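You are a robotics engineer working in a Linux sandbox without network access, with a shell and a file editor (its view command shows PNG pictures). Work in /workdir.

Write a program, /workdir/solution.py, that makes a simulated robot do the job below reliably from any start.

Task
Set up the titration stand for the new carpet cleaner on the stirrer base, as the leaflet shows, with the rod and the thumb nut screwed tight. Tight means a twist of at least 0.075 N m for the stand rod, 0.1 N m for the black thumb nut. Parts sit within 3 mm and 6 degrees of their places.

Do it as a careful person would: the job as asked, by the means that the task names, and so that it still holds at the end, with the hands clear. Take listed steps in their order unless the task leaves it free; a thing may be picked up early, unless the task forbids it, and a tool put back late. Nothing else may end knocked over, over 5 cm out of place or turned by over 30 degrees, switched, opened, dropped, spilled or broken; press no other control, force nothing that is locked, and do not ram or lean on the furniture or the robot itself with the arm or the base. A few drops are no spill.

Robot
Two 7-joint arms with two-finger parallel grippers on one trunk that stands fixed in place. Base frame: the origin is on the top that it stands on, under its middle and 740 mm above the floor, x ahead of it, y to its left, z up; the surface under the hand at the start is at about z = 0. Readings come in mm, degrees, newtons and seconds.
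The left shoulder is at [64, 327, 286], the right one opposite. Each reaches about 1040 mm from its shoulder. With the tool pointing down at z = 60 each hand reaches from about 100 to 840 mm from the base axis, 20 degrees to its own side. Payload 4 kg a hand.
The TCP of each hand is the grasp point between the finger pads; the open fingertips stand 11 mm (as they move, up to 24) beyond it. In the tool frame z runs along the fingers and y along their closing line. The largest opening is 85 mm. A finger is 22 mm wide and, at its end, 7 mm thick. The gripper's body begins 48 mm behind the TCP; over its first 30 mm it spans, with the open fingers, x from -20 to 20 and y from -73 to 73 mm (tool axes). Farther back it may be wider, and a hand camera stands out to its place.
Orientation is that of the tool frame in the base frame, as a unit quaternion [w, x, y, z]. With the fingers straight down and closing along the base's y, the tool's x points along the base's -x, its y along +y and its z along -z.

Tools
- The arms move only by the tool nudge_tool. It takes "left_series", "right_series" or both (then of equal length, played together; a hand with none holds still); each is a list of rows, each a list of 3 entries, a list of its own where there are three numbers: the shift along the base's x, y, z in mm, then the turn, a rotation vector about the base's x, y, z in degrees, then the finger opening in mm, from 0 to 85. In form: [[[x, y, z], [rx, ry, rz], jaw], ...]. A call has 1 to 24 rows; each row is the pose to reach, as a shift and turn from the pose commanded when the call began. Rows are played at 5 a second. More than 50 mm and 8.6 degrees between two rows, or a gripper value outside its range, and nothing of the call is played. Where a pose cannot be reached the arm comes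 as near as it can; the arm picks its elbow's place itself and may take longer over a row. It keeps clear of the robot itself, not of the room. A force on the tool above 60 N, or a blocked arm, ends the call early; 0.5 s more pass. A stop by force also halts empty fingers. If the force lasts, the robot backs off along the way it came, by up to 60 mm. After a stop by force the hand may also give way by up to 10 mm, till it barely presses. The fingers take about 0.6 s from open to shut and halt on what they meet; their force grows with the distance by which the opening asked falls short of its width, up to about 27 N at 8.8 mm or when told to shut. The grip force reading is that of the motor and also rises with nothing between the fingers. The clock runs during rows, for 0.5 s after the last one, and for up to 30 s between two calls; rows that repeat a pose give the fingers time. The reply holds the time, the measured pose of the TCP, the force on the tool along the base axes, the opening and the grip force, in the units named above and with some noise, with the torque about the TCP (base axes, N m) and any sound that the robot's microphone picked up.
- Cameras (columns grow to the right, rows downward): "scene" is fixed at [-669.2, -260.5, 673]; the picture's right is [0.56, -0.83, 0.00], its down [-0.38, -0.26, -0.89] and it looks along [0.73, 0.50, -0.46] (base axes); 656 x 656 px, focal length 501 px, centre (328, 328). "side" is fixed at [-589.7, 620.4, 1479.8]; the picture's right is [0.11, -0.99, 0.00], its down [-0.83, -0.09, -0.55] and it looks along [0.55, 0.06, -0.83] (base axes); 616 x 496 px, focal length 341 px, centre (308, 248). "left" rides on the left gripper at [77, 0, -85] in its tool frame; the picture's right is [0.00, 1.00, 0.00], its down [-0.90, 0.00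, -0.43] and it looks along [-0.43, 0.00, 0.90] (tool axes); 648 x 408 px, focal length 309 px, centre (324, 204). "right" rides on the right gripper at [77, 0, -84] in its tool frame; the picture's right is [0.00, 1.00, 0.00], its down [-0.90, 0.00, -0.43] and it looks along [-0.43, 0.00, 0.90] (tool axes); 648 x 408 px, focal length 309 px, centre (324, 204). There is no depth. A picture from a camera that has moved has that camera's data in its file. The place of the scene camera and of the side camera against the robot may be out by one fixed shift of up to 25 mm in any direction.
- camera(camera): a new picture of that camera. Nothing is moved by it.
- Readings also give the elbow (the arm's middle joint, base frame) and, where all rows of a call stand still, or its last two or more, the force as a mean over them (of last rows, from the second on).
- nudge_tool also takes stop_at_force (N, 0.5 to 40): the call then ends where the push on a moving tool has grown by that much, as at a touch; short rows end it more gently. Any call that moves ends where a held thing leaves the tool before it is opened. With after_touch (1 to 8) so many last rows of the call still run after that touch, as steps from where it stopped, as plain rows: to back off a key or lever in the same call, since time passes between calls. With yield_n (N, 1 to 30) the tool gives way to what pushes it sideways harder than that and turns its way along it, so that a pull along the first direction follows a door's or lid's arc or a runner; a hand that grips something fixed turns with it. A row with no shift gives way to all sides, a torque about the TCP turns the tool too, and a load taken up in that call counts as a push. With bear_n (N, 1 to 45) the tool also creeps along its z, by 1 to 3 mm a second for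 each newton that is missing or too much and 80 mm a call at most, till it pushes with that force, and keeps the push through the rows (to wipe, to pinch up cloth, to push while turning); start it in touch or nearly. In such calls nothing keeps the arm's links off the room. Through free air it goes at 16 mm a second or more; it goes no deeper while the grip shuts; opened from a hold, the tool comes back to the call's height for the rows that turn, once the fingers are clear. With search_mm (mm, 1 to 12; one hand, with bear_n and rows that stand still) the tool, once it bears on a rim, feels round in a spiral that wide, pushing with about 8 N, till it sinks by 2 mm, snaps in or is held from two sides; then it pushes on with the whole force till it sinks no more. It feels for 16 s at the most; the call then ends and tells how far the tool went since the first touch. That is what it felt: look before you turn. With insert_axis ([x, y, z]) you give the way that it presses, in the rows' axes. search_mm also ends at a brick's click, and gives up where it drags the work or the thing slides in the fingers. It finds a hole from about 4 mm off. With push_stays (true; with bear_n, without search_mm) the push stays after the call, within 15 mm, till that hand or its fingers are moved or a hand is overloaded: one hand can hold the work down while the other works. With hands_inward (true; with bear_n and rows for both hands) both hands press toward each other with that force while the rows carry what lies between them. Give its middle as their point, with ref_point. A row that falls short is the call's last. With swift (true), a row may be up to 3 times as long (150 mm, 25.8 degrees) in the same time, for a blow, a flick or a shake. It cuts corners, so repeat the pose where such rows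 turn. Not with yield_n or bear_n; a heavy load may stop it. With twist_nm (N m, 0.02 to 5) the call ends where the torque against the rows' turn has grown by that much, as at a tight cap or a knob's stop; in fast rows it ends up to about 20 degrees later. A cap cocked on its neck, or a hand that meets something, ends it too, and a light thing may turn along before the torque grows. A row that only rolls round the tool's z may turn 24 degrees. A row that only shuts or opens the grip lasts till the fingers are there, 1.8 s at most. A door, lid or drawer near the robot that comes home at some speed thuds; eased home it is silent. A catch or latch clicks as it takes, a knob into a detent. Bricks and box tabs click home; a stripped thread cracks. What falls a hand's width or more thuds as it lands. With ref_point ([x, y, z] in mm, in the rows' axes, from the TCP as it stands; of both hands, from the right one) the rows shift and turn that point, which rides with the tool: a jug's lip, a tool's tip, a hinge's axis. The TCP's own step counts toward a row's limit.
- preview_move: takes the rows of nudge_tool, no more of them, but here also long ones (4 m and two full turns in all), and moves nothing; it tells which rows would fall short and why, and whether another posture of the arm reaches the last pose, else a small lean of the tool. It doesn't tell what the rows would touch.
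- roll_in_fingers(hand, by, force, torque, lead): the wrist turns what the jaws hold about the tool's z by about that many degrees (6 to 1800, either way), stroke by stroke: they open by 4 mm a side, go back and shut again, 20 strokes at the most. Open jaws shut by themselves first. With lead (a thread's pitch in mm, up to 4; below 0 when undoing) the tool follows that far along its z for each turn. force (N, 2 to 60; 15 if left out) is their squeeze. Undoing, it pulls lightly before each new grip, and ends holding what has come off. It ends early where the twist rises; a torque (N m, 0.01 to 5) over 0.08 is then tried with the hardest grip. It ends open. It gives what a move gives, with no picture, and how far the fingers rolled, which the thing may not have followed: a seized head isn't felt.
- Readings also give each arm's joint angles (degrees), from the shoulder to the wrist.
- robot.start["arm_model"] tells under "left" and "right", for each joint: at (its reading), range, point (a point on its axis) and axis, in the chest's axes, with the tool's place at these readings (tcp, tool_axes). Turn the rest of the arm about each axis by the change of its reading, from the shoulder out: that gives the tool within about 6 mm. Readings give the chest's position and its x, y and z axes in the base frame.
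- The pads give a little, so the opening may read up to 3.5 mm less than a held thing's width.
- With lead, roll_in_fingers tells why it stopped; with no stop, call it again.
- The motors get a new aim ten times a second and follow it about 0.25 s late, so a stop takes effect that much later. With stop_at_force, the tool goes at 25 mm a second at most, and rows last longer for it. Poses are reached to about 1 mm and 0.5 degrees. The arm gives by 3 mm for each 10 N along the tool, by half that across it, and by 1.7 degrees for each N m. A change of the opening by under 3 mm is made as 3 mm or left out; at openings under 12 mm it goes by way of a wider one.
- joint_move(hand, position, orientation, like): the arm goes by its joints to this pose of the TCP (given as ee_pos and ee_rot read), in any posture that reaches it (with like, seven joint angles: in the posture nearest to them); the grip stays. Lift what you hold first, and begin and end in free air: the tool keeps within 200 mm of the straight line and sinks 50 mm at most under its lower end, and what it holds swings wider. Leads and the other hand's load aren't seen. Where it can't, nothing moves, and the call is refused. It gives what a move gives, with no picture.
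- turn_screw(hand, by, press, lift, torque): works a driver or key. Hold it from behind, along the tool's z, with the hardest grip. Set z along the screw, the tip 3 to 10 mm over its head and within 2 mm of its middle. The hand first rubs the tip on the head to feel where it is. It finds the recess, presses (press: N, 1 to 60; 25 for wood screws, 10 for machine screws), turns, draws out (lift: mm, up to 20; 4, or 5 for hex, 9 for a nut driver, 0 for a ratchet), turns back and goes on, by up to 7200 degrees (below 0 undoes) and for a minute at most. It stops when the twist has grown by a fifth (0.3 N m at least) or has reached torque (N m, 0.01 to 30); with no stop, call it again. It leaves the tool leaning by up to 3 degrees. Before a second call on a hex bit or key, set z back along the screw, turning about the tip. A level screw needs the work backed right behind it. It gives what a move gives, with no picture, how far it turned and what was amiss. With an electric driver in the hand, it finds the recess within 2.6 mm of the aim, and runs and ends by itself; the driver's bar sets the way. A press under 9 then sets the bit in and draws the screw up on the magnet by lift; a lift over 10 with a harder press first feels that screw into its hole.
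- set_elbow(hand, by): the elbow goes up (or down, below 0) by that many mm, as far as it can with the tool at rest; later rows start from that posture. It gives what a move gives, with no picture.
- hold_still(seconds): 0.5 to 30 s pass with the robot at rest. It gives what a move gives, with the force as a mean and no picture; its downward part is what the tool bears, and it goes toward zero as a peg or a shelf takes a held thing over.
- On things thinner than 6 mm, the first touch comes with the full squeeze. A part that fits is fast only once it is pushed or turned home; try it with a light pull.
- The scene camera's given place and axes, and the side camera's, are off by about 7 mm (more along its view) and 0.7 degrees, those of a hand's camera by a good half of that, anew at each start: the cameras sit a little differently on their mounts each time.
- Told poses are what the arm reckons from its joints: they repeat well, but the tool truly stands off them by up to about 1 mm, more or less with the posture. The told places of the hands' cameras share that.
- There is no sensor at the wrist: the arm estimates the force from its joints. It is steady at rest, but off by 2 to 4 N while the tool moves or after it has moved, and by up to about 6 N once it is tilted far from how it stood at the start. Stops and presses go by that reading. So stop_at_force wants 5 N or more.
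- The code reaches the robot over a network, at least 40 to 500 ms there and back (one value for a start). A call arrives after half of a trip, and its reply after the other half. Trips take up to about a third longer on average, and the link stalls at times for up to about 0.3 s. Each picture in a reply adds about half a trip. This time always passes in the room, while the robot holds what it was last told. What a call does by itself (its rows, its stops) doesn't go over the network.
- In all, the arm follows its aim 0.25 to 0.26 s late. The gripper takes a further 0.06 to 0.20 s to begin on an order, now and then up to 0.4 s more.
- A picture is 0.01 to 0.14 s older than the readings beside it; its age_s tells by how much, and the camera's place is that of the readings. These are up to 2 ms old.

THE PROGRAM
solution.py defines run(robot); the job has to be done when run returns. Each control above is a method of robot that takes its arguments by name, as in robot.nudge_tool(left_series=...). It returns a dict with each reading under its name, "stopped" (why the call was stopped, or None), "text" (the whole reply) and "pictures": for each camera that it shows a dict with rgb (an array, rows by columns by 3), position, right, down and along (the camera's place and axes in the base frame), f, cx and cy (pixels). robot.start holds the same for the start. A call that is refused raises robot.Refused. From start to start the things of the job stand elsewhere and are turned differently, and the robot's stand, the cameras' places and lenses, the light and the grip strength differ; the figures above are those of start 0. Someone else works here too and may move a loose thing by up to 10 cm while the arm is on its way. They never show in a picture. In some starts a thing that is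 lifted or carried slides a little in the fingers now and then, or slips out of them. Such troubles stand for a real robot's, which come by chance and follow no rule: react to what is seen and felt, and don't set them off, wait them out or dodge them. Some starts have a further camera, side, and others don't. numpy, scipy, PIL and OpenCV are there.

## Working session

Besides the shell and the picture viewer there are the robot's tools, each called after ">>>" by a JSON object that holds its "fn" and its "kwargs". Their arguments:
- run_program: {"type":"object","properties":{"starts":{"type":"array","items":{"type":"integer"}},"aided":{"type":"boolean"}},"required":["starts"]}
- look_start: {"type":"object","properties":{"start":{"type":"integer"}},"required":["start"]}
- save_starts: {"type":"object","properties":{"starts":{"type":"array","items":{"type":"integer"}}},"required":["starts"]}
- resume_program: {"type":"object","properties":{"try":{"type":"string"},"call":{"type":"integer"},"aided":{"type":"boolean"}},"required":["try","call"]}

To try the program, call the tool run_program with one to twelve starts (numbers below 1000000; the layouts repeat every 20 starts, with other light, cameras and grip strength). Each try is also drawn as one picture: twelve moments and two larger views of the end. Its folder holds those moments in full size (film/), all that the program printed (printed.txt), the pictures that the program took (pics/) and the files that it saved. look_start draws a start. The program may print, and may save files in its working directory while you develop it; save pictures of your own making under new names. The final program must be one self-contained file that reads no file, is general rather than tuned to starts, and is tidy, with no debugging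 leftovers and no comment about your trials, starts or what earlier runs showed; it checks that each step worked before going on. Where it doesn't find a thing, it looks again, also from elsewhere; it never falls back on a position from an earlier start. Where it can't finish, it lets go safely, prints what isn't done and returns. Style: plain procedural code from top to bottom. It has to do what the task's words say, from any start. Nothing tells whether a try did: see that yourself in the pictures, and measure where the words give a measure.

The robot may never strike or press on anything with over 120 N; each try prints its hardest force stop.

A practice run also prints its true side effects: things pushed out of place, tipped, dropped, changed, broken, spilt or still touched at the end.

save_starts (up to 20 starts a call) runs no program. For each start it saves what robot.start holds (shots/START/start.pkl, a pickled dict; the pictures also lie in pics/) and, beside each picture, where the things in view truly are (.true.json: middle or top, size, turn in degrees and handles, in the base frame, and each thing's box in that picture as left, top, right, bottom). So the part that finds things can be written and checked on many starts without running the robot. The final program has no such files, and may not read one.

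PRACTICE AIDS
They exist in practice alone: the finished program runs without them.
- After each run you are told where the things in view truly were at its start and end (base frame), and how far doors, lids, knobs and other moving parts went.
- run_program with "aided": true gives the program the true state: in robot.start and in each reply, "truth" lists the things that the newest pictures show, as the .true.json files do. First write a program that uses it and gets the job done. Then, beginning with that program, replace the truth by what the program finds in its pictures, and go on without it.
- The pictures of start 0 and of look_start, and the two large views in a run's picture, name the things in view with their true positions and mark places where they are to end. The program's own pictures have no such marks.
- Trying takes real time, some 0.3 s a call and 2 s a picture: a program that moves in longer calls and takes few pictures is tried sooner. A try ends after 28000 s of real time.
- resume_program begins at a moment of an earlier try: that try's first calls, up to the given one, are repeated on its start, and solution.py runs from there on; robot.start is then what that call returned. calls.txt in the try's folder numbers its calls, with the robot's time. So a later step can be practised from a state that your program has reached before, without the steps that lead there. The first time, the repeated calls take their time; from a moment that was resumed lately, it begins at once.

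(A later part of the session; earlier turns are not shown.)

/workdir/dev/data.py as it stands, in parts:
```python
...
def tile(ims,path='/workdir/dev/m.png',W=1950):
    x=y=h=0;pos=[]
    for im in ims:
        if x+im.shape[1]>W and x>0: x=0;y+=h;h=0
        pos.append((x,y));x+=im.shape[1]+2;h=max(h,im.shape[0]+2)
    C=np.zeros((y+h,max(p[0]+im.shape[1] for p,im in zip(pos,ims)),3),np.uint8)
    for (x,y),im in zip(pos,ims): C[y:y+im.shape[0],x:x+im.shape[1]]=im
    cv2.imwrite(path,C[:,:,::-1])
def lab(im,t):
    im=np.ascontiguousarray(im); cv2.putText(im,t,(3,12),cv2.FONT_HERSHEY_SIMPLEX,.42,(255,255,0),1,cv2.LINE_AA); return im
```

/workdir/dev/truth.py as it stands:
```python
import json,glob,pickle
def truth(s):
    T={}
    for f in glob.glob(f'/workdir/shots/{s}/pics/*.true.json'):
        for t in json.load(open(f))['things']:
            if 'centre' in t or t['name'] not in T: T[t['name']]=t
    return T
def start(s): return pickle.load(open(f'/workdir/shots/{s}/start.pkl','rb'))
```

>>> {"fn": "run_program", "kwargs": {"starts": [37,38,55,56,40,41,43,44,48,51,54,59]}}

```text
start 37: the program ran to its end; ended at 1538 s after 650 calls; force stops 0; side effects: none; picture: runs/030_start37/film.png
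truly, at the start (base frame, mm): titration beaker middle [332.0, 309.0, 41.0], turned -119.0 degrees; long red spacer middle [407.0, 99.0, 41.0], turned -98.0 degrees; short black spacer middle [422.0, 374.0, 25.0], turned 125.0 degrees; electrode head middle [401.0, 221.0, 10.0], turned 118.0 degrees; plug-head pH electrode middle [42.0, -177.0, 77.0], turned -135.0 degrees; temperature probe middle [7.0, -212.0, 78.0], turned -135.0 degrees; short burette middle [116.0, -109.0, 140.0], turned -135.0 degrees; burette arm middle [514.0, 185.0, 6.0], turned -29.0 degrees; burette funnel middle [78.0, -141.0, 98.0], turned -135.0 degrees; green cleaner vial middle [486.0, 321.0, 33.0], turned -91.0 degrees; yellow cleaner vial middle [403.0, 5.0, 33.0], turned 116.0 degrees; stand rod middle [149.0, -71.0, 98.0], turned -135.0 degrees; black thumb nut middle [325.0, -121.0, 10.0], turned -143.0 degrees; leaflet middle [597.0, 3.0, 133.0], turned -135.0 degrees; titration stirrer base middle [222.0, 68.0, 75.0], turned -135.0 degrees
truly, at the end (base frame, mm): titration beaker middle [213.0, 78.0, 86.0], turned -136.0 degrees; large stir bar middle [213.0, 77.0, 53.0], turned 46.0 degrees; long red spacer middle [275.0, 14.0, 86.0], turned -53.0 degrees; short black spacer middle [422.0, 374.0, 25.0], turned 125.0 degrees; electrode head middle [401.0, 221.0, 10.0], turned 118.0 degrees; plug-head pH electrode middle [42.0, -177.0, 77.0], turned -135.0 degrees; temperature probe middle [7.0, -213.0, 78.0], turned -133.0 degrees; short burette middle [116.0, -109.0, 140.0], turned -135.0 degrees; burette arm middle [514.0, 185.0, 6.0], turned -29.0 degrees; burette funnel middle [78.0, -141.0, 98.0], turned -135.0 degrees; green cleaner vial middle [486.0, 321.0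, 33.0], turned -91.0 degrees; yellow cleaner vial middle [403.0, 5.0, 33.0], turned 116.0 degrees; stand rod middle [276.0, 14.0, 137.0], turned -81.0 degrees; black thumb nut middle [325.0, -121.0, 10.0], turned -143.0 degrees
truly, parts that move: light switch rocker turns from -7 (shut) to 7 (open) degrees: 7 at the start, 7 to 7 on the way, 7 at the end
electrode head: the burette arm is not where it was
electrode head: the burette arm is not where it was
electrode head: the burette arm is not where it was
electrode head: the burette arm is not where it was
electrode head: the burette arm is not where it was
electrode head: the burette arm is not where it was
electrode head: the burette arm is not where it was
electrode head: the burette arm is not where it was
electrode head: the burette arm is not where it was
electrode head: the burette arm is not where it was
electrode head: the burette arm is not where it was
electrode head: the burette arm is not where it was
Stopped: the electrode head could not be set up.
Not done: electrode head, temperature probe, pH electrode, short black spacer, burette, burette arm, thumb nut, funnel, yellow vial, green vial.

start 38: the program ran to its end; ended at 1947 s after 886 calls; force stops 0; side effects: none; picture: runs/030_start38/film.png
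truly, at the start (base frame, mm): titration beaker middle [320.0, 408.0, 41.0], turned 37.0 degrees; long red spacer middle [528.0, 210.0, 41.0], turned 87.0 degrees; short black spacer middle [275.0, 228.0, 25.0], turned -103.0 degrees; electrode head middle [439.0, 178.0, 10.0], turned 45.0 degrees; plug-head pH electrode middle [42.0, -177.0, 77.0], turned -135.0 degrees; temperature probe middle [7.0, -212.0, 78.0], turned -135.0 degrees; short burette middle [116.0, -109.0, 140.0], turned -135.0 degrees; burette arm middle [227.0, 326.0, 6.0], turned 149.0 degrees; burette funnel middle [78.0, -141.0, 98.0], turned -135.0 degrees; green cleaner vial middle [357.0, 304.0, 33.0], turned -146.0 degrees; yellow cleaner vial middle [457.0, 384.0, 33.0], turned 88.0 degrees; stand rod middle [149.0, -71.0, 98.0], turned -135.0 degrees; black thumb nut middle [84.0, -43.0, 10.0], turned -46.0 degrees; leaflet middle [534.0, -50.0, 133.0], turned -134.0 degrees; titration stirrer base middle [222.0, 68.0, 75.0], turned -135.0 degrees
truly, at the end (base frame, mm): titration beaker middle [213.0, 78.0, 86.0], turned -135.0 degrees; large stir bar middle [213.0, 78.0, 53.0], turned 46.0 degrees; long red spacer middle [277.0, 14.0, 86.0], turned 147.0 degrees; short black spacer middle [276.0, 14.0, 171.0], turned -96.0 degrees; electrode head middle [240.0, 51.0, 136.0], turned -136.0 degrees; plug-head pH electrode middle [216.0, 95.0, 129.0], turned -150.0 degrees; temperature probe middle [196.0, 75.0, 130.0], turned -135.0 degrees; short burette middle [228.0, 63.0, 192.0], turned -137.0 degrees; burette arm middle [252.0, 40.0, 201.0], turned -135.0 degrees; burette funnel middle [78.0, -141.0, 98.0], turned -135.0 degrees; green cleaner vial middle [357.0, 304.0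, 33.0], turned -146.0 degrees; yellow cleaner vial middle [457.0, 384.0, 33.0], turned 88.0 degrees; stand rod middle [276.0, 14.0, 137.0], turned -90.0 degrees; black thumb nut middle [84.0, -43.0, 10.0], turned -46.0 degrees; leaflet middle [534.0, -50.0, 133.0], turned -134.0 degrees
truly, parts that move: light switch rocker turns from -7 (shut) to 7 (open) degrees: 7 at the start, 7 to 7 on the way, 7 at the end
thumb nut: the thumb nut is not where it was
thumb nut: the thumb nut is not where it was
thumb nut: the thumb nut is not where it was
thumb nut: the thumb nut is not where it was
thumb nut: the thumb nut is not where it was
thumb nut: the thumb nut is not where it was
thumb nut: the thumb nut is not where it was
thumb nut: the thumb nut is not where it was
thumb nut: the thumb nut is not where it was
thumb nut: the thumb nut is not where it was
thumb nut: the thumb nut is not where it was
thumb nut: the thumb nut is not where it was
Stopped: the thumb nut could not be set up.
Not done: thumb nut, funnel, yellow vial, green vial.

start 55: the program ran to its end; ended at 1612 s after 637 calls; force stops 0; side effects: none; picture: runs/030_start55/film.png
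truly, at the start (base frame, mm): titration beaker middle [387.0, 145.0, 41.0], turned -57.0 degrees; long red spacer middle [514.0, 316.0, 41.0], turned 73.0 degrees; short black spacer middle [653.0, 326.0, 25.0], turned 143.0 degrees; electrode head middle [393.0, 429.0, 10.0], turned -145.0 degrees; plug-head pH electrode middle [42.0, -177.0, 77.0], turned -135.0 degrees; temperature probe middle [7.0, -212.0, 78.0], turned -135.0 degrees; short burette middle [116.0, -109.0, 140.0], turned -135.0 degrees; burette arm middle [304.0, 258.0, 6.0], turned 139.0 degrees; burette funnel middle [78.0, -141.0, 98.0], turned -135.0 degrees; green cleaner vial middle [626.0, 421.0, 33.0], turned -123.0 degrees; yellow cleaner vial middle [476.0, 100.0, 33.0], turned 19.0 degrees; stand rod middle [149.0, -71.0, 98.0], turned -135.0 degrees; black thumb nut middle [368.0, 6.0, 10.0], turned 125.0 degrees; leaflet middle [548.0, -30.0, 133.0], turned -137.0 degrees; titration stirrer base middle [222.0, 68.0, 75.0], turned -135.0 degrees; light switch rocker middle [838.0, 82.0, 453.0], turned to 7.0 degrees (shut -7.0, open 7.0)
truly, at the end (base frame, mm): titration beaker middle [214.0, 78.0, 86.0], turned -137.0 degrees; large stir bar middle [213.0, 78.0, 53.0], turned 45.0 degrees; long red spacer middle [275.0, 14.0, 86.0], turned 119.0 degrees; short black spacer middle [275.0, 14.0, 171.0], turned 92.0 degrees; electrode head middle [240.0, 50.0, 136.0], turned -135.0 degrees; plug-head pH electrode middle [218.0, 94.0, 129.0], turned -149.0 degrees; temperature probe middle [197.0, 73.0, 130.0], turned -133.0 degrees; short burette middle [229.0, 62.0, 192.0], turned -137.0 degrees; burette arm middle [250.0, 40.0, 201.0], turned -136.0 degrees; green cleaner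 vial middle [223.0, 149.0, 78.0], turned -134.0 degrees; yellow cleaner vial middle [141.0, 68.0, 78.0], turned -133.0 degrees; stand rod middle [276.0, 14.0, 137.0], turned -89.0 degrees; black thumb nut middle [276.0, 14.0, 217.0], turned 92.0 degrees; leaflet middle [548.0, -30.0, 133.0], turned -137.0 degrees
truly, parts that move: light switch rocker turns from -7 (shut) to 7 (open) degrees: 7 at the start, 7 to 7 on the way, 7 at the end
The titration stand is set up.

start 56: the program ran to its end; ended at 2264 s after 1213 calls; force stops 0; side effects: none; picture: runs/030_start56/film.png
truly, at the start (base frame, mm): titration beaker middle [500.0, 365.0, 41.0], turned -85.0 degrees; large stir bar middle [362.0, 323.0, 4.0], turned -166.0 degrees; long red spacer middle [137.0, 224.0, 41.0], turned 55.0 degrees; short black spacer middle [402.0, 105.0, 25.0], turned -146.0 degrees; electrode head middle [426.0, 212.0, 10.0], turned -171.0 degrees; plug-head pH electrode middle [42.0, -177.0, 77.0], turned -135.0 degrees; temperature probe middle [7.0, -212.0, 78.0], turned -135.0 degrees; short burette middle [116.0, -109.0, 140.0], turned -135.0 degrees; burette arm middle [599.0, 277.0, 6.0], turned -110.0 degrees; burette funnel middle [78.0, -141.0, 98.0], turned -135.0 degrees; green cleaner vial middle [164.0, 280.0, 33.0], turned 177.0 degrees; yellow cleaner vial middle [676.0, 308.0, 33.0], turned 161.0 degrees; stand rod middle [149.0, -71.0, 98.0], turned -135.0 degrees; black thumb nut middle [322.0, 148.0, 10.0], turned -153.0 degrees; leaflet middle [559.0, -29.0, 133.0], turned -135.0 degrees; titration stirrer base middle [222.0, 68.0, 75.0], turned -135.0 degrees
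truly, at the end (base frame, mm): titration beaker middle [213.0, 78.0, 86.0], turned -136.0 degrees; large stir bar middle [212.0, 78.0, 53.0], turned 47.0 degrees; long red spacer middle [276.0, 14.0, 86.0], turned 84.0 degrees; short black spacer middle [277.0, 14.0, 171.0], turned 154.0 degrees; electrode head middle [241.0, 50.0, 136.0], turned -136.0 degrees; plug-head pH electrode middle [218.0, 94.0, 129.0], turned -136.0 degrees; temperature probe middle [197.0, 74.0, 130.0], turned -132.0 degrees; short burette middle [230.0, 62.0, 192.0], turned -135.0 degrees; burette arm middle [252.0, 39.0, 201.0], turned -136.0 degrees; burette funnel middle [227.0, 65.0, 278.0], turned -106.0 degrees; green cleaner vial middle [224.0, 150.0, 78.0], turned -135.0 degrees; yellow cleaner vial middle [141.0, 67.0, 78.0], turned -128.0 degrees; stand rod middle [276.0, 14.0, 137.0], turned -83.0 degrees; black thumb nut middle [276.0, 14.0, 217.0], turned -114.0 degrees
truly, parts that move: light switch rocker turns from -7 (shut) to 7 (open) degrees: 7 at the start, 7 to 7 on the way, 7 at the end
The titration stand is set up.

start 40: the program ran to its end; ended at 2077 s after 868 calls; force stops 0; side effects: none; picture: runs/030_start40/film.png
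truly, at the start (base frame, mm): titration beaker middle [290.0, 344.0, 41.0], turned 122.0 degrees; large stir bar middle [371.0, 148.0, 4.0], turned 110.0 degrees; long red spacer middle [371.0, 445.0, 41.0], turned 64.0 degrees; short black spacer middle [314.0, 195.0, 25.0], turned 165.0 degrees; electrode head middle [516.0, 259.0, 10.0], turned -11.0 degrees; plug-head pH electrode middle [42.0, -177.0, 77.0], turned -135.0 degrees; temperature probe middle [7.0, -212.0, 78.0], turned -135.0 degrees; short burette middle [116.0, -109.0, 140.0], turned -135.0 degrees; burette arm middle [420.0, 77.0, 6.0], turned -88.0 degrees; burette funnel middle [78.0, -141.0, 98.0], turned -135.0 degrees; green cleaner vial middle [601.0, 325.0, 33.0], turned 134.0 degrees; yellow cleaner vial middle [572.0, 178.0, 33.0], turned -90.0 degrees; stand rod middle [149.0, -71.0, 98.0], turned -135.0 degrees; black thumb nut middle [44.0, -81.0, 10.0], turned 110.0 degrees; leaflet middle [576.0, -6.0, 133.0], turned -135.0 degrees; titration stirrer base middle [222.0, 68.0, 75.0], turned -135.0 degrees
truly, at the end (base frame, mm): titration beaker middle [212.0, 79.0, 86.0], turned -134.0 degrees; long red spacer middle [277.0, 15.0, 86.0], turned 177.0 degrees; short black spacer middle [277.0, 14.0, 171.0], turned 166.0 degrees; electrode head middle [240.0, 51.0, 136.0], turned -135.0 degrees; plug-head pH electrode middle [216.0, 95.0, 129.0], turned -150.0 degrees; temperature probe middle [195.0, 74.0, 130.0], turned -135.0 degrees; short burette middle [227.0, 63.0, 192.0], turned -135.0 degrees; burette arm middle [250.0, 40.0, 201.0], turned -135.0 degrees; burette funnel middle [78.0, -141.0, 98.0], turned -135.0 degrees; green cleaner vial middle [601.0, 325.0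, 33.0], turned 134.0 degrees; yellow cleaner vial middle [572.0, 178.0, 33.0], turned -90.0 degrees; stand rod middle [276.0, 14.0, 137.0], turned -90.0 degrees; black thumb nut middle [44.0, -81.0, 10.0], turned 110.0 degrees
truly, parts that move: light switch rocker turns from -7 (shut) to 7 (open) degrees: 7 at the start, 7 to 7 on the way, 7 at the end
electrode head: the left hand did not get where it was sent
thumb nut: the thumb nut is not where it was
thumb nut: the thumb nut is not where it was
thumb nut: the thumb nut is not where it was
thumb nut: the thumb nut is not where it was
thumb nut: the thumb nut is not where it was
thumb nut: the thumb nut is not where it was
thumb nut: the thumb nut is not where it was
thumb nut: the thumb nut is not where it was
thumb nut: the thumb nut is not where it was
thumb nut: the thumb nut is not where it was
thumb nut: the thumb nut is not where it was
thumb nut: the thumb nut is not where it was
Stopped: the thumb nut could not be set up.
Not done: thumb nut, funnel, yellow vial, green vial.

start 41: the program ran to its end; ended at 1665 s after 785 calls; force stops 0; side effects: none; picture: runs/030_start41/film.png
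truly, at the start (base frame, mm): titration beaker middle [462.0, 296.0, 41.0], turned -43.0 degrees; large stir bar middle [428.0, -28.0, 4.0], turned -89.0 degrees; long red spacer middle [351.0, 208.0, 41.0], turned 2.0 degrees; short black spacer middle [178.0, 370.0, 25.0], turned 97.0 degrees; electrode head middle [366.0, 100.0, 10.0], turned -100.0 degrees; plug-head pH electrode middle [355.0, -445.0, 77.0], turned -90.0 degrees; temperature probe middle [355.0, -495.0, 78.0], turned -90.0 degrees; short burette middle [359.0, -345.0, 140.0], turned -90.0 degrees; burette arm middle [479.0, -135.0, 6.0], turned 0.0 degrees; burette funnel middle [355.0, -395.0, 98.0], turned -90.0 degrees; green cleaner vial middle [349.0, 383.0, 33.0], turned 58.0 degrees; yellow cleaner vial middle [285.0, 176.0, 33.0], turned -52.0 degrees; stand rod middle [355.0, -295.0, 98.0], turned -90.0 degrees; black thumb nut middle [433.0, -396.0, 10.0], turned 83.0 degrees; leaflet middle [618.0, -4.0, 133.0], turned -89.0 degrees; tissue box middle [615.0, -685.0, 85.0], turned -78.0 degrees
truly, at the end (base frame, mm): titration beaker middle [295.0, -145.0, 86.0], turned -91.0 degrees; large stir bar middle [294.0, -144.0, 53.0], turned -89.0 degrees; long red spacer middle [385.0, -144.0, 86.0], turned 62.0 degrees; short black spacer middle [385.0, -145.0, 171.0], turned -8.0 degrees; electrode head middle [334.0, -144.0, 136.0], turned -92.0 degrees; plug-head pH electrode middle [287.0, -128.0, 129.0], turned 76.0 degrees; temperature probe middle [287.0, -158.0, 130.0], turned -6.0 degrees; short burette middle [318.0, -144.0, 192.0], turned -90.0 degrees; burette arm middle [348.0, -145.0, 201.0], turned -91.0 degrees; burette funnel middle [313.0, -143.0, 278.0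], turned -32.0 degrees; green cleaner vial middle [252.0, -87.0, 78.0], turned -90.0 degrees; yellow cleaner vial middle [251.0, -203.0, 78.0], turned -89.0 degrees; stand rod middle [385.0, -145.0, 137.0], turned -111.0 degrees; black thumb nut middle [385.0, -145.0, 217.0], turned 34.0 degrees
truly, parts that move: light switch rocker turns from -7 (shut) to 7 (open) degrees: 7 at the start, 7 to 7 on the way, 7 at the end
The titration stand is set up.

start 43: the program ran to its end; ended at 1845 s after 782 calls; force stops 0; side effects: none; picture: runs/030_start43/film.png
truly, at the start (base frame, mm): titration beaker middle [190.0, 270.0, 41.0], turned -31.0 degrees; long red spacer middle [151.0, -18.0, 41.0], turned 149.0 degrees; short black spacer middle [221.0, 67.0, 25.0], turned -95.0 degrees; electrode head middle [341.0, 166.0, 10.0], turned -69.0 degrees; plug-head pH electrode middle [355.0, -445.0, 77.0], turned -90.0 degrees; temperature probe middle [355.0, -495.0, 78.0], turned -90.0 degrees; short burette middle [359.0, -345.0, 140.0], turned -90.0 degrees; burette arm middle [376.0, 8.0, 6.0], turned 80.0 degrees; burette funnel middle [355.0, -395.0, 98.0], turned -90.0 degrees; green cleaner vial middle [555.0, 332.0, 33.0], turned 135.0 degrees; yellow cleaner vial middle [373.0, 264.0, 33.0], turned -115.0 degrees; stand rod middle [355.0, -295.0, 98.0], turned -90.0 degrees; black thumb nut middle [268.0, -417.0, 10.0], turned -120.0 degrees; leaflet middle [616.0, 25.0, 133.0], turned -90.0 degrees; titration stirrer base middle [308.0, -145.0, 75.0], turned -90.0 degrees; tissue box middle [615.0, -685.0, 85.0], turned -78.0 degrees
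truly, at the end (base frame, mm): titration beaker middle [295.0, -145.0, 86.0], turned -89.0 degrees; large stir bar middle [294.0, -144.0, 53.0], turned -90.0 degrees; long red spacer middle [386.0, -146.0, 86.0], turned -81.0 degrees; short black spacer middle [385.0, -146.0, 171.0], turned -139.0 degrees; electrode head middle [334.0, -145.0, 136.0], turned -90.0 degrees; plug-head pH electrode middle [288.0, -130.0, 129.0], turned 77.0 degrees; temperature probe middle [288.0, -160.0, 130.0], turned -6.0 degrees; short burette middle [319.0, -145.0, 192.0], turned -90.0 degrees; burette arm middle [349.0, -146.0, 201.0], turned 90.0 degrees; burette funnel middle [314.0, -145.0, 278.0], turned -45.0 degrees; green cleaner vial middle [252.0, -87.0, 78.0], turned -92.0 degrees; yellow cleaner vial middle [252.0, -203.0, 78.0], turned -93.0 degrees; stand rod middle [385.0, -145.0, 137.0], turned -113.0 degrees; black thumb nut middle [385.0, -145.0, 217.0], turned -107.0 degrees
truly, parts that move: light switch rocker turns from -7 (shut) to 7 (open) degrees: 7 at the start, 7 to 7 on the way, 7 at the end
beaker: the beaker is not where it was
The titration stand is set up.

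start 44: the program ran to its end; ended at 1996 s after 851 calls; force stops 0; side effects: none; picture: runs/030_start44/film.png
truly, at the start (base frame, mm): titration beaker middle [516.0, 360.0, 41.0], turned -72.0 degrees; large stir bar middle [283.0, 248.0, 4.0], turned -7.0 degrees; long red spacer middle [112.0, 239.0, 41.0], turned 73.0 degrees; short black spacer middle [401.0, 505.0, 25.0], turned 59.0 degrees; electrode head middle [476.0, 165.0, 10.0], turned -50.0 degrees; plug-head pH electrode middle [42.0, -177.0, 77.0], turned -135.0 degrees; temperature probe middle [7.0, -212.0, 78.0], turned -135.0 degrees; short burette middle [116.0, -109.0, 140.0], turned -135.0 degrees; burette arm middle [230.0, 402.0, 6.0], turned 21.0 degrees; burette funnel middle [78.0, -141.0, 98.0], turned -135.0 degrees; green cleaner vial middle [464.0, 410.0, 33.0], turned 59.0 degrees; yellow cleaner vial middle [311.0, 190.0, 33.0], turned -48.0 degrees; stand rod middle [149.0, -71.0, 98.0], turned -135.0 degrees; black thumb nut middle [355.0, -13.0, 10.0], turned 61.0 degrees; leaflet middle [559.0, -29.0, 133.0], turned -135.0 degrees; titration stirrer base middle [222.0, 68.0, 75.0], turned -135.0 degrees
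truly, at the end (base frame, mm): titration beaker middle [212.0, 76.0, 86.0], turned -137.0 degrees; large stir bar middle [212.0, 77.0, 53.0], turned -136.0 degrees; long red spacer middle [276.0, 15.0, 86.0], turned 10.0 degrees; short black spacer middle [276.0, 14.0, 171.0], turned -32.0 degrees; electrode head middle [240.0, 50.0, 136.0], turned -135.0 degrees; plug-head pH electrode middle [217.0, 93.0, 129.0], turned -135.0 degrees; temperature probe middle [195.0, 73.0, 130.0], turned -132.0 degrees; short burette middle [229.0, 61.0, 192.0], turned -137.0 degrees; burette arm middle [251.0, 39.0, 201.0], turned 45.0 degrees; burette funnel middle [225.0, 64.0, 278.0], turned -105.0 degrees; green cleaner vial middle [222.0, 148.0, 78.0], turned -135.0 degrees; yellow cleaner vial middle [140.0, 67.0, 78.0], turned -134.0 degrees; stand rod middle [276.0, 14.0, 137.0], turned -82.0 degrees; black thumb nut middle [276.0, 14.0, 217.0], turned 53.0 degrees; leaflet middle [559.0, -29.0, 133.0], turned -135.0 degrees
truly, parts that move: light switch rocker turns from -7 (shut) to 7 (open) degrees: 7 at the start, 7 to 7 on the way, 7 at the end
long red spacer: the right hand did not get where it was sent
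stir bar: the stir bar is not where it was
The titration stand is set up.

start 48: the program ran to its end; ended at 1539 s after 734 calls; force stops 0; side effects: none; picture: runs/030_start48/film.png
truly, at the start (base frame, mm): titration beaker middle [343.0, 226.0, 41.0], turned -93.0 degrees; large stir bar middle [108.0, 3.0, 4.0], turned 48.0 degrees; long red spacer middle [401.0, 353.0, 41.0], turned 13.0 degrees; short black spacer middle [195.0, 235.0, 25.0], turned -173.0 degrees; electrode head middle [494.0, 176.0, 10.0], turned -159.0 degrees; plug-head pH electrode middle [42.0, -177.0, 77.0], turned -135.0 degrees; temperature probe middle [7.0, -212.0, 78.0], turned -135.0 degrees; short burette middle [116.0, -109.0, 140.0], turned -135.0 degrees; burette arm middle [420.0, 472.0, 6.0], turned -111.0 degrees; burette funnel middle [78.0, -141.0, 98.0], turned -135.0 degrees; green cleaner vial middle [597.0, 200.0, 33.0], turned -1.0 degrees; yellow cleaner vial middle [673.0, 278.0, 33.0], turned 119.0 degrees; stand rod middle [149.0, -71.0, 98.0], turned -135.0 degrees; black thumb nut middle [374.0, 18.0, 10.0], turned 152.0 degrees; leaflet middle [545.0, -42.0, 133.0], turned -136.0 degrees; titration stirrer base middle [222.0, 68.0, 75.0], turned -135.0 degrees
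truly, at the end (base frame, mm): titration beaker middle [212.0, 78.0, 86.0], turned -131.0 degrees; long red spacer middle [276.0, 13.0, 86.0], turned 55.0 degrees; short black spacer middle [276.0, 14.0, 171.0], turned 157.0 degrees; electrode head middle [240.0, 50.0, 136.0], turned -135.0 degrees; plug-head pH electrode middle [217.0, 94.0, 129.0], turned -135.0 degrees; temperature probe middle [195.0, 74.0, 130.0], turned -133.0 degrees; short burette middle [229.0, 62.0, 192.0], turned -137.0 degrees; burette arm middle [251.0, 39.0, 201.0], turned -136.0 degrees; burette funnel middle [226.0, 66.0, 278.0], turned -105.0 degrees; green cleaner vial middle [223.0, 150.0, 78.0], turned -138.0 degrees; yellow cleaner vial middle [140.0, 67.0, 78.0], turned -133.0 degrees; stand rod middle [276.0, 14.0, 137.0], turned -90.0 degrees; black thumb nut middle [276.0, 14.0, 217.0], turned 109.0 degrees; leaflet middle [545.0, -42.0, 133.0], turned -136.0 degrees
truly, parts that move: light switch rocker turns from -7 (shut) to 7 (open) degrees: 7 at the start, 7 to 7 on the way, 7 at the end
electrode head: the electrode head is not where it was
The titration stand is set up.

start 51: the program ran to its end; ended at 2667 s after 1180 calls; force stops 0; side effects: none; picture: runs/030_start51/film.png
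truly, at the start (base frame, mm): titration beaker middle [605.0, 297.0, 41.0], turned -17.0 degrees; long red spacer middle [811.0, 494.0, 41.0], turned 67.0 degrees; short black spacer middle [502.0, 240.0, 25.0], turned -60.0 degrees; electrode head middle [680.0, 511.0, 10.0], turned 7.0 degrees; plug-head pH electrode middle [184.0, -35.0, 77.0], turned -135.0 degrees; temperature probe middle [149.0, -71.0, 78.0], turned -135.0 degrees; short burette middle [258.0, 32.0, 140.0], turned -135.0 degrees; burette arm middle [499.0, 488.0, 6.0], turned 125.0 degrees; burette funnel middle [219.0, 0.0, 98.0], turned -135.0 degrees; green cleaner vial middle [452.0, 401.0, 33.0], turned 119.0 degrees; yellow cleaner vial middle [452.0, 327.0, 33.0], turned 63.0 degrees; stand rod middle [290.0, 71.0, 98.0], turned -135.0 degrees; black thumb nut middle [326.0, -87.0, 10.0], turned 105.0 degrees; titration stirrer base middle [363.0, 210.0, 75.0], turned -135.0 degrees; leaflet middle [698.0, 123.0, 133.0], turned -136.0 degrees
truly, at the end (base frame, mm): titration beaker middle [355.0, 220.0, 86.0], turned -134.0 degrees; large stir bar middle [354.0, 220.0, 53.0], turned 45.0 degrees; long red spacer middle [417.0, 155.0, 86.0], turned -7.0 degrees; short black spacer middle [417.0, 156.0, 171.0], turned -143.0 degrees; electrode head middle [380.0, 191.0, 136.0], turned -134.0 degrees; plug-head pH electrode middle [357.0, 234.0, 129.0], turned -102.0 degrees; temperature probe middle [335.0, 213.0, 130.0], turned -177.0 degrees; short burette middle [369.0, 204.0, 192.0], turned -135.0 degrees; burette arm middle [392.0, 180.0, 201.0], turned 46.0 degrees; burette funnel middle [366.0, 206.0, 278.0], turned -104.0 degrees; green cleaner vial middle [452.0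, 401.0, 33.0], turned 119.0 degrees; yellow cleaner vial middle [282.0, 209.0, 78.0], turned -138.0 degrees; black thumb nut middle [417.0, 156.0, 217.0], turned 150.0 degrees; tissue box middle [198.0, -389.0, 85.0], turned -123.0 degrees
truly, parts that move: light switch rocker turns from -7 (shut) to 7 (open) degrees: 7 at the start, 7 to 7 on the way, 7 at the end
electrode head: the left hand did not get where it was sent
temperature probe: the left hand did not get where it was sent
temperature probe: the left hand did not get where it was sent
Stopped: the yellow vial could not be set up.
Not done: yellow vial, green vial.

start 54: the program ran to its end; ended at 1620 s after 801 calls; force stops 0; side effects: none; picture: runs/030_start54/film.png
truly, at the start (base frame, mm): titration beaker middle [705.0, 655.0, 41.0], turned -16.0 degrees; large stir bar middle [570.0, 455.0, 4.0], turned 162.0 degrees; long red spacer middle [252.0, 412.0, 41.0], turned 177.0 degrees; short black spacer middle [425.0, 317.0, 25.0], turned -84.0 degrees; electrode head middle [580.0, 347.0, 10.0], turned -123.0 degrees; plug-head pH electrode middle [184.0, -35.0, 77.0], turned -135.0 degrees; temperature probe middle [149.0, -71.0, 78.0], turned -135.0 degrees; short burette middle [258.0, 32.0, 140.0], turned -135.0 degrees; burette arm middle [743.0, 393.0, 6.0], turned 159.0 degrees; burette funnel middle [219.0, 0.0, 98.0], turned -135.0 degrees; green cleaner vial middle [449.0, 479.0, 33.0], turned 25.0 degrees; yellow cleaner vial middle [548.0, 635.0, 33.0], turned -25.0 degrees; stand rod middle [290.0, 71.0, 98.0], turned -135.0 degrees; leaflet middle [616.0, 108.0, 133.0], turned -137.0 degrees; titration stirrer base middle [363.0, 210.0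, 75.0], turned -135.0 degrees
truly, at the end (base frame, mm): titration beaker middle [355.0, 218.0, 86.0], turned -135.0 degrees; large stir bar middle [354.0, 220.0, 53.0], turned -136.0 degrees; long red spacer middle [417.0, 155.0, 86.0], turned 147.0 degrees; electrode head middle [381.0, 192.0, 136.0], turned -136.0 degrees; plug-head pH electrode middle [359.0, 236.0, 129.0], turned 31.0 degrees; temperature probe middle [337.0, 216.0, 130.0], turned -61.0 degrees; short burette middle [370.0, 204.0, 192.0], turned -136.0 degrees; burette arm middle [393.0, 180.0, 201.0], turned 44.0 degrees; green cleaner vial middle [364.0, 290.0, 78.0], turned -132.0 degrees; yellow cleaner vial middle [281.0, 209.0, 78.0], turned -133.0 degrees; tissue box middle [198.0, -389.0, 85.0], turned -123.0 degrees
truly, parts that move: light switch rocker turns from -7 (shut) to 7 (open) degrees: 7 at the start, 7 to 7 on the way, 7 at the end
The titration stand is set up.

start 59: the program ran to its end; ended at 2118 s after 1052 calls; force stops 0; side effects: none; picture: runs/030_start59/film.png
truly, at the start (base frame, mm): titration beaker middle [542.0, 649.0, 41.0], turned 154.0 degrees; large stir bar middle [318.0, 415.0, 4.0], turned -179.0 degrees; long red spacer middle [798.0, 292.0, 41.0], turned -1.0 degrees; short black spacer middle [631.0, 518.0, 25.0], turned 140.0 degrees; electrode head middle [646.0, 338.0, 10.0], turned 3.0 degrees; plug-head pH electrode middle [184.0, -35.0, 77.0], turned -135.0 degrees; temperature probe middle [149.0, -71.0, 78.0], turned -135.0 degrees; short burette middle [258.0, 32.0, 140.0], turned -135.0 degrees; burette arm middle [425.0, 382.0, 6.0], turned -55.0 degrees; burette funnel middle [219.0,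 0.0, 98.0], turned -135.0 degrees; green cleaner vial middle [836.0, 355.0, 33.0], turned 110.0 degrees; yellow cleaner vial middle [467.0, 469.0, 33.0], turned -120.0 degrees; stand rod middle [290.0, 71.0, 98.0], turned -135.0 degrees; black thumb nut middle [447.0, 74.0, 10.0], turned 132.0 degrees; titration stirrer base middle [363.0, 210.0, 75.0], turned -135.0 degrees; leaflet middle [649.0, 64.0, 133.0], turned -134.0 degrees
truly, at the end (base frame, mm): titration beaker middle [353.0, 218.0, 86.0], turned -133.0 degrees; large stir bar middle [354.0, 219.0, 53.0], turned -134.0 degrees; long red spacer middle [417.0, 155.0, 86.0], turned 0.0 degrees; short black spacer middle [418.0, 155.0, 171.0], turned 94.0 degrees; electrode head middle [381.0, 191.0, 136.0], turned -134.0 degrees; plug-head pH electrode middle [357.0, 233.0, 129.0], turned 30.0 degrees; temperature probe middle [336.0, 213.0, 130.0], turned -74.0 degrees; short burette middle [369.0, 202.0, 192.0], turned -134.0 degrees; burette arm middle [393.0, 180.0, 201.0], turned -134.0 degrees; burette funnel middle [366.0, 205.0, 278.0], turned -104.0 degrees; green cleaner vial middle [364.0, 290.0, 78.0], turned -134.0 degrees; yellow cleaner vial middle [282.0, 208.0, 78.0], turned -135.0 degrees; stand rod middle [417.0, 156.0, 137.0], turned -52.0 degrees; black thumb nut middle [417.0, 156.0, 217.0], turned 40.0 degrees; tissue box middle [198.0, -389.0, 85.0], turned -123.0 degrees
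truly, parts that move: light switch rocker turns from -7 (shut) to 7 (open) degrees: 7 at the start, 7 to 7 on the way, 7 at the end
electrode head: the electrode head does not go down
electrode head: the left arm cannot move there: it found no way there; nothing moved
The titration stand is set up.
```

```bash
cd /workdir; ls runs/030_start37 runs/030_start37/pics | head -30; ls runs/030_start37/pics | wc -l; head -c 1500 runs/030_start37/calls.txt; echo; tail -n 30 runs/030_start37/calls.txt | cut -c1-250
```

```text
runs/030_start37:
calls.txt
film
film.png
pics
printed.txt
solution.py

runs/030_start37/pics:
000_left.json
000_left.png
000_right.json
000_right.png
000_scene.json
000_scene.png
000_side.json
000_side.png
009_left.json
009_left.png
014_left.json
014_left.png
018_left.json
018_left.png
021_left.json
021_left.png
025_left.json
025_left.png
028_left.json
028_left.png
032_left.json
348
1 0.8 s nudge_tool
2 2.0 s nudge_tool
3 3.4 s nudge_tool
4 5.2 s nudge_tool
5 12.3 s joint_move
6 13.4 s hold_still
7 13.5 s camera
8 22.6 s joint_move
9 24.7 s joint_move
10 25.8 s hold_still
11 25.9 s camera
12 28.1 s joint_move
13 29.2 s hold_still
14 29.3 s camera
15 31.5 s joint_move
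16 32.6 s hold_still
17 32.7 s camera
18 35.5 s joint_move
19 36.6 s hold_still
20 36.8 s camera
21 38.8 s joint_move
22 39.9 s hold_still
23 40.0 s camera
24 42.1 s joint_move
25 43.2 s hold_still
26 43.3 s camera
27 45.2 s joint_move
28 46.3 s hold_still
29 46.4 s camera
30 48.4 s joint_move
31 50.8 s joint_move
32 51.9 s hold_still
33 52.0 s camera
34 56.1 s joint_move
35 60.1 s joint_move
36 62.7 s joint_move
37 63.8 s hold_still
38 63.9 s camera
39 66.2 s joint_move
40 67.3 s hold_still
41 67.4 s camera
42 70.3 s joint_move
43 71.4 s hold_still
44 71.5 s camera
45 83.3 s joint_move
46 84.4 s hold_still
47 84.5 s camera
48 89.3 s joint_move
49 90.4 s hold_still
50 90.5 s camera
51 94.4 s joint_move
52 95.5 s hold_still
53 95.6 s camera
54 97.2 s joint_move
55 100.2 s joint_move
56 101.3 s hold_still
57 101.4 s camera
58 105.2 s joint_move
59 106.4 s hold_still
60 106.5 s camera
61 111.2 s joint_move
62 112.3 s hold_still
63 112.4 s camera
64 120.1 s joint_move
65 124.4 s joint_move
66 128.7 s joint_move
67 129.8 s hold_still
68 129.9 s camera
69 134.9 s joint_move
70 136.1 s hold_still
71 136.2 s camera
72 139.8 s joint_move
73 140.9 s hold_still
74 141.0 s camera
75 143.6 s joint_move
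7
621 1463.3 s hold_still
622 1463.4 s camera
623 1468.9 s joint_move
624 1470.0 s hold_still
625 1470.2 s camera
626 1475.5 s joint_move
627 1476.6 s hold_still
628 1476.7 s camera
629 1490.9 s joint_move
630 1492.0 s hold_still
631 1492.2 s camera
632 1497.4 s joint_move
633 1498.5 s hold_still
634 1498.6 s camera
635 1503.2 s joint_move
636 1504.3 s hold_still
637 1504.4 s camera
638 1509.5 s joint_move
639 1510.6 s hold_still
640 1510.7 s camera
641 1511.9 s nudge_tool
642 1525.2 s joint_move
643 1526.3 s hold_still
644 1526.4 s camera
645 1527.5 s nudge_tool
646 1528.6 s hold_still
647 1528.8 s camera
648 1530.2 s nudge_tool
649 1534.2 s joint_move
650 1538.1 s joint_move
```

```bash
cd /workdir; ls runs/030_start37/pics | tail -8; ls runs/030_start38/pics | tail -8; ls runs/030_start40/pics | tail -8; ls runs/030_start51/pics | tail -12; cat dev/off.py dev/data.py | head -80
```

```text
695_left.json
695_left.png
698_left.json
698_left.png
703_left.json
703_left.png
706_left.json
706_left.png
934_left.json
934_left.png
937_left.json
937_left.png
942_left.json
942_left.png
945_left.json
945_left.png
918_left.json
918_left.png
921_left.json
921_left.png
926_left.json
926_left.png
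929_left.json
929_left.png
975_right.json
975_right.png
978_right.json
978_right.png
981_right.json
981_right.png
989_right.json
989_right.png
994_right.json
994_right.png
998_right.json
998_right.png
# offline helpers: load the sources into one namespace
import sys,glob,types,json,pickle,numpy as np
sys.path.insert(0,'/workdir/dev')
from truth import truth,start
np.set_printoptions(precision=2,suppress=True,linewidth=170)
def load(skip=('9',)):
    M=types.ModuleType('sol')
    for f in sorted(glob.glob('/workdir/dev/src/*.py')):
        if not f.split('/')[-1].startswith(skip): exec(compile(open(f).read(),f,'exec'),M.__dict__)
    return M
NAMES={'titration beaker':'beaker','large stir bar':'stir bar','long red spacer':'long red spacer','short black spacer':'short black spacer','electrode head':'electrode head','plug-head pH electrode':'pH electrode','temperature probe':'temperature probe','short burette':'burette','burette arm':'burette arm','burette funnel':'funnel','green cleaner vial':'green vial','yellow cleaner vial':'yellow vial','stand rod':'stand rod','black thumb nut':'thumb nut','leaflet':'leaflet','titration stirrer base':'stand'}
def pose_of(M,t):
    n=NAMES[t['name']]; T=M.at(t['centre'][0],t['centre'][1],t['foot_top_z'][0],t['yaw'])
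    return T@M.at(y={'stand':6.5,'burette':-4.5,'leaflet':-96.5}.get(n,0))
def true_world(M,things):
    W={NAMES[t['name']]:pose_of(M,t) for t in things if t['name'] in NAMES and 'centre' in t}
    if 'stand' in W: W['rack']=W['stand']@M.at(250,40)
    return W
import pickle,glob,numpy as np,cv2
RUNS=['017_start%d'%i for i in range(10)]+['021_start%d'%i for i in (10,11,12,13,14,15,16,17,18,19,21,23)]
def metas(run):
    out=[]
    with open('/workdir/runs/%s/meta.pkl'%run,'rb') as f:
        while True:
            try: out.append(pickle.load(f))
            except EOFError: return out
def tile(ims,path='/workdir/dev/m.png',W=1950):
    x=y=h=0;pos=[]
    for im in ims:
        if x+im.shape[1]>W and x>0: x=0;y+=h;h=0
        pos.append((x,y));x+=im.shape[1]+2;h=max(h,im.shape[0]+2)
    C=np.zeros((y+h,max(p[0]+im.shape[1] for p,im in zip(pos,ims)),3),np.uint8)
    for (x,y),im in zip(pos,ims): C[y:y+im.shape[0],x:x+im.shape[1]]=im
    cv2.imwrite(path,C[:,:,::-1])
def lab(im,t):
    im=np.ascontiguousarray(im); cv2.putText(im,t,(3,12),cv2.FONT_HERSHEY_SIMPLEX,.42,(255,255,0),1,cv2.LINE_AA); return im
```

```bash
cd /workdir; cat > /tmp/w/v1.py <<'EOF'
import sys; sys.path.insert(0,'/workdir/dev')
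from data import *
ims=[]
for p in sys.argv[1:]:
    r,n=p.split(':'); f=glob.glob('/workdir/runs/%s/pics/%s_*.png'%(r,n))[0]
    ims.append(lab(cv2.imread(f)[:,:,::-1].copy(),p))
tile(ims)
EOF
python3 /tmp/w/v1.py 030_start37:703 030_start37:706 030_start38:942 030_start38:945 030_start40:926 030_start40:929 030_start51:975 030_start51:989 030_start51:994
```

```text
(no output)
```

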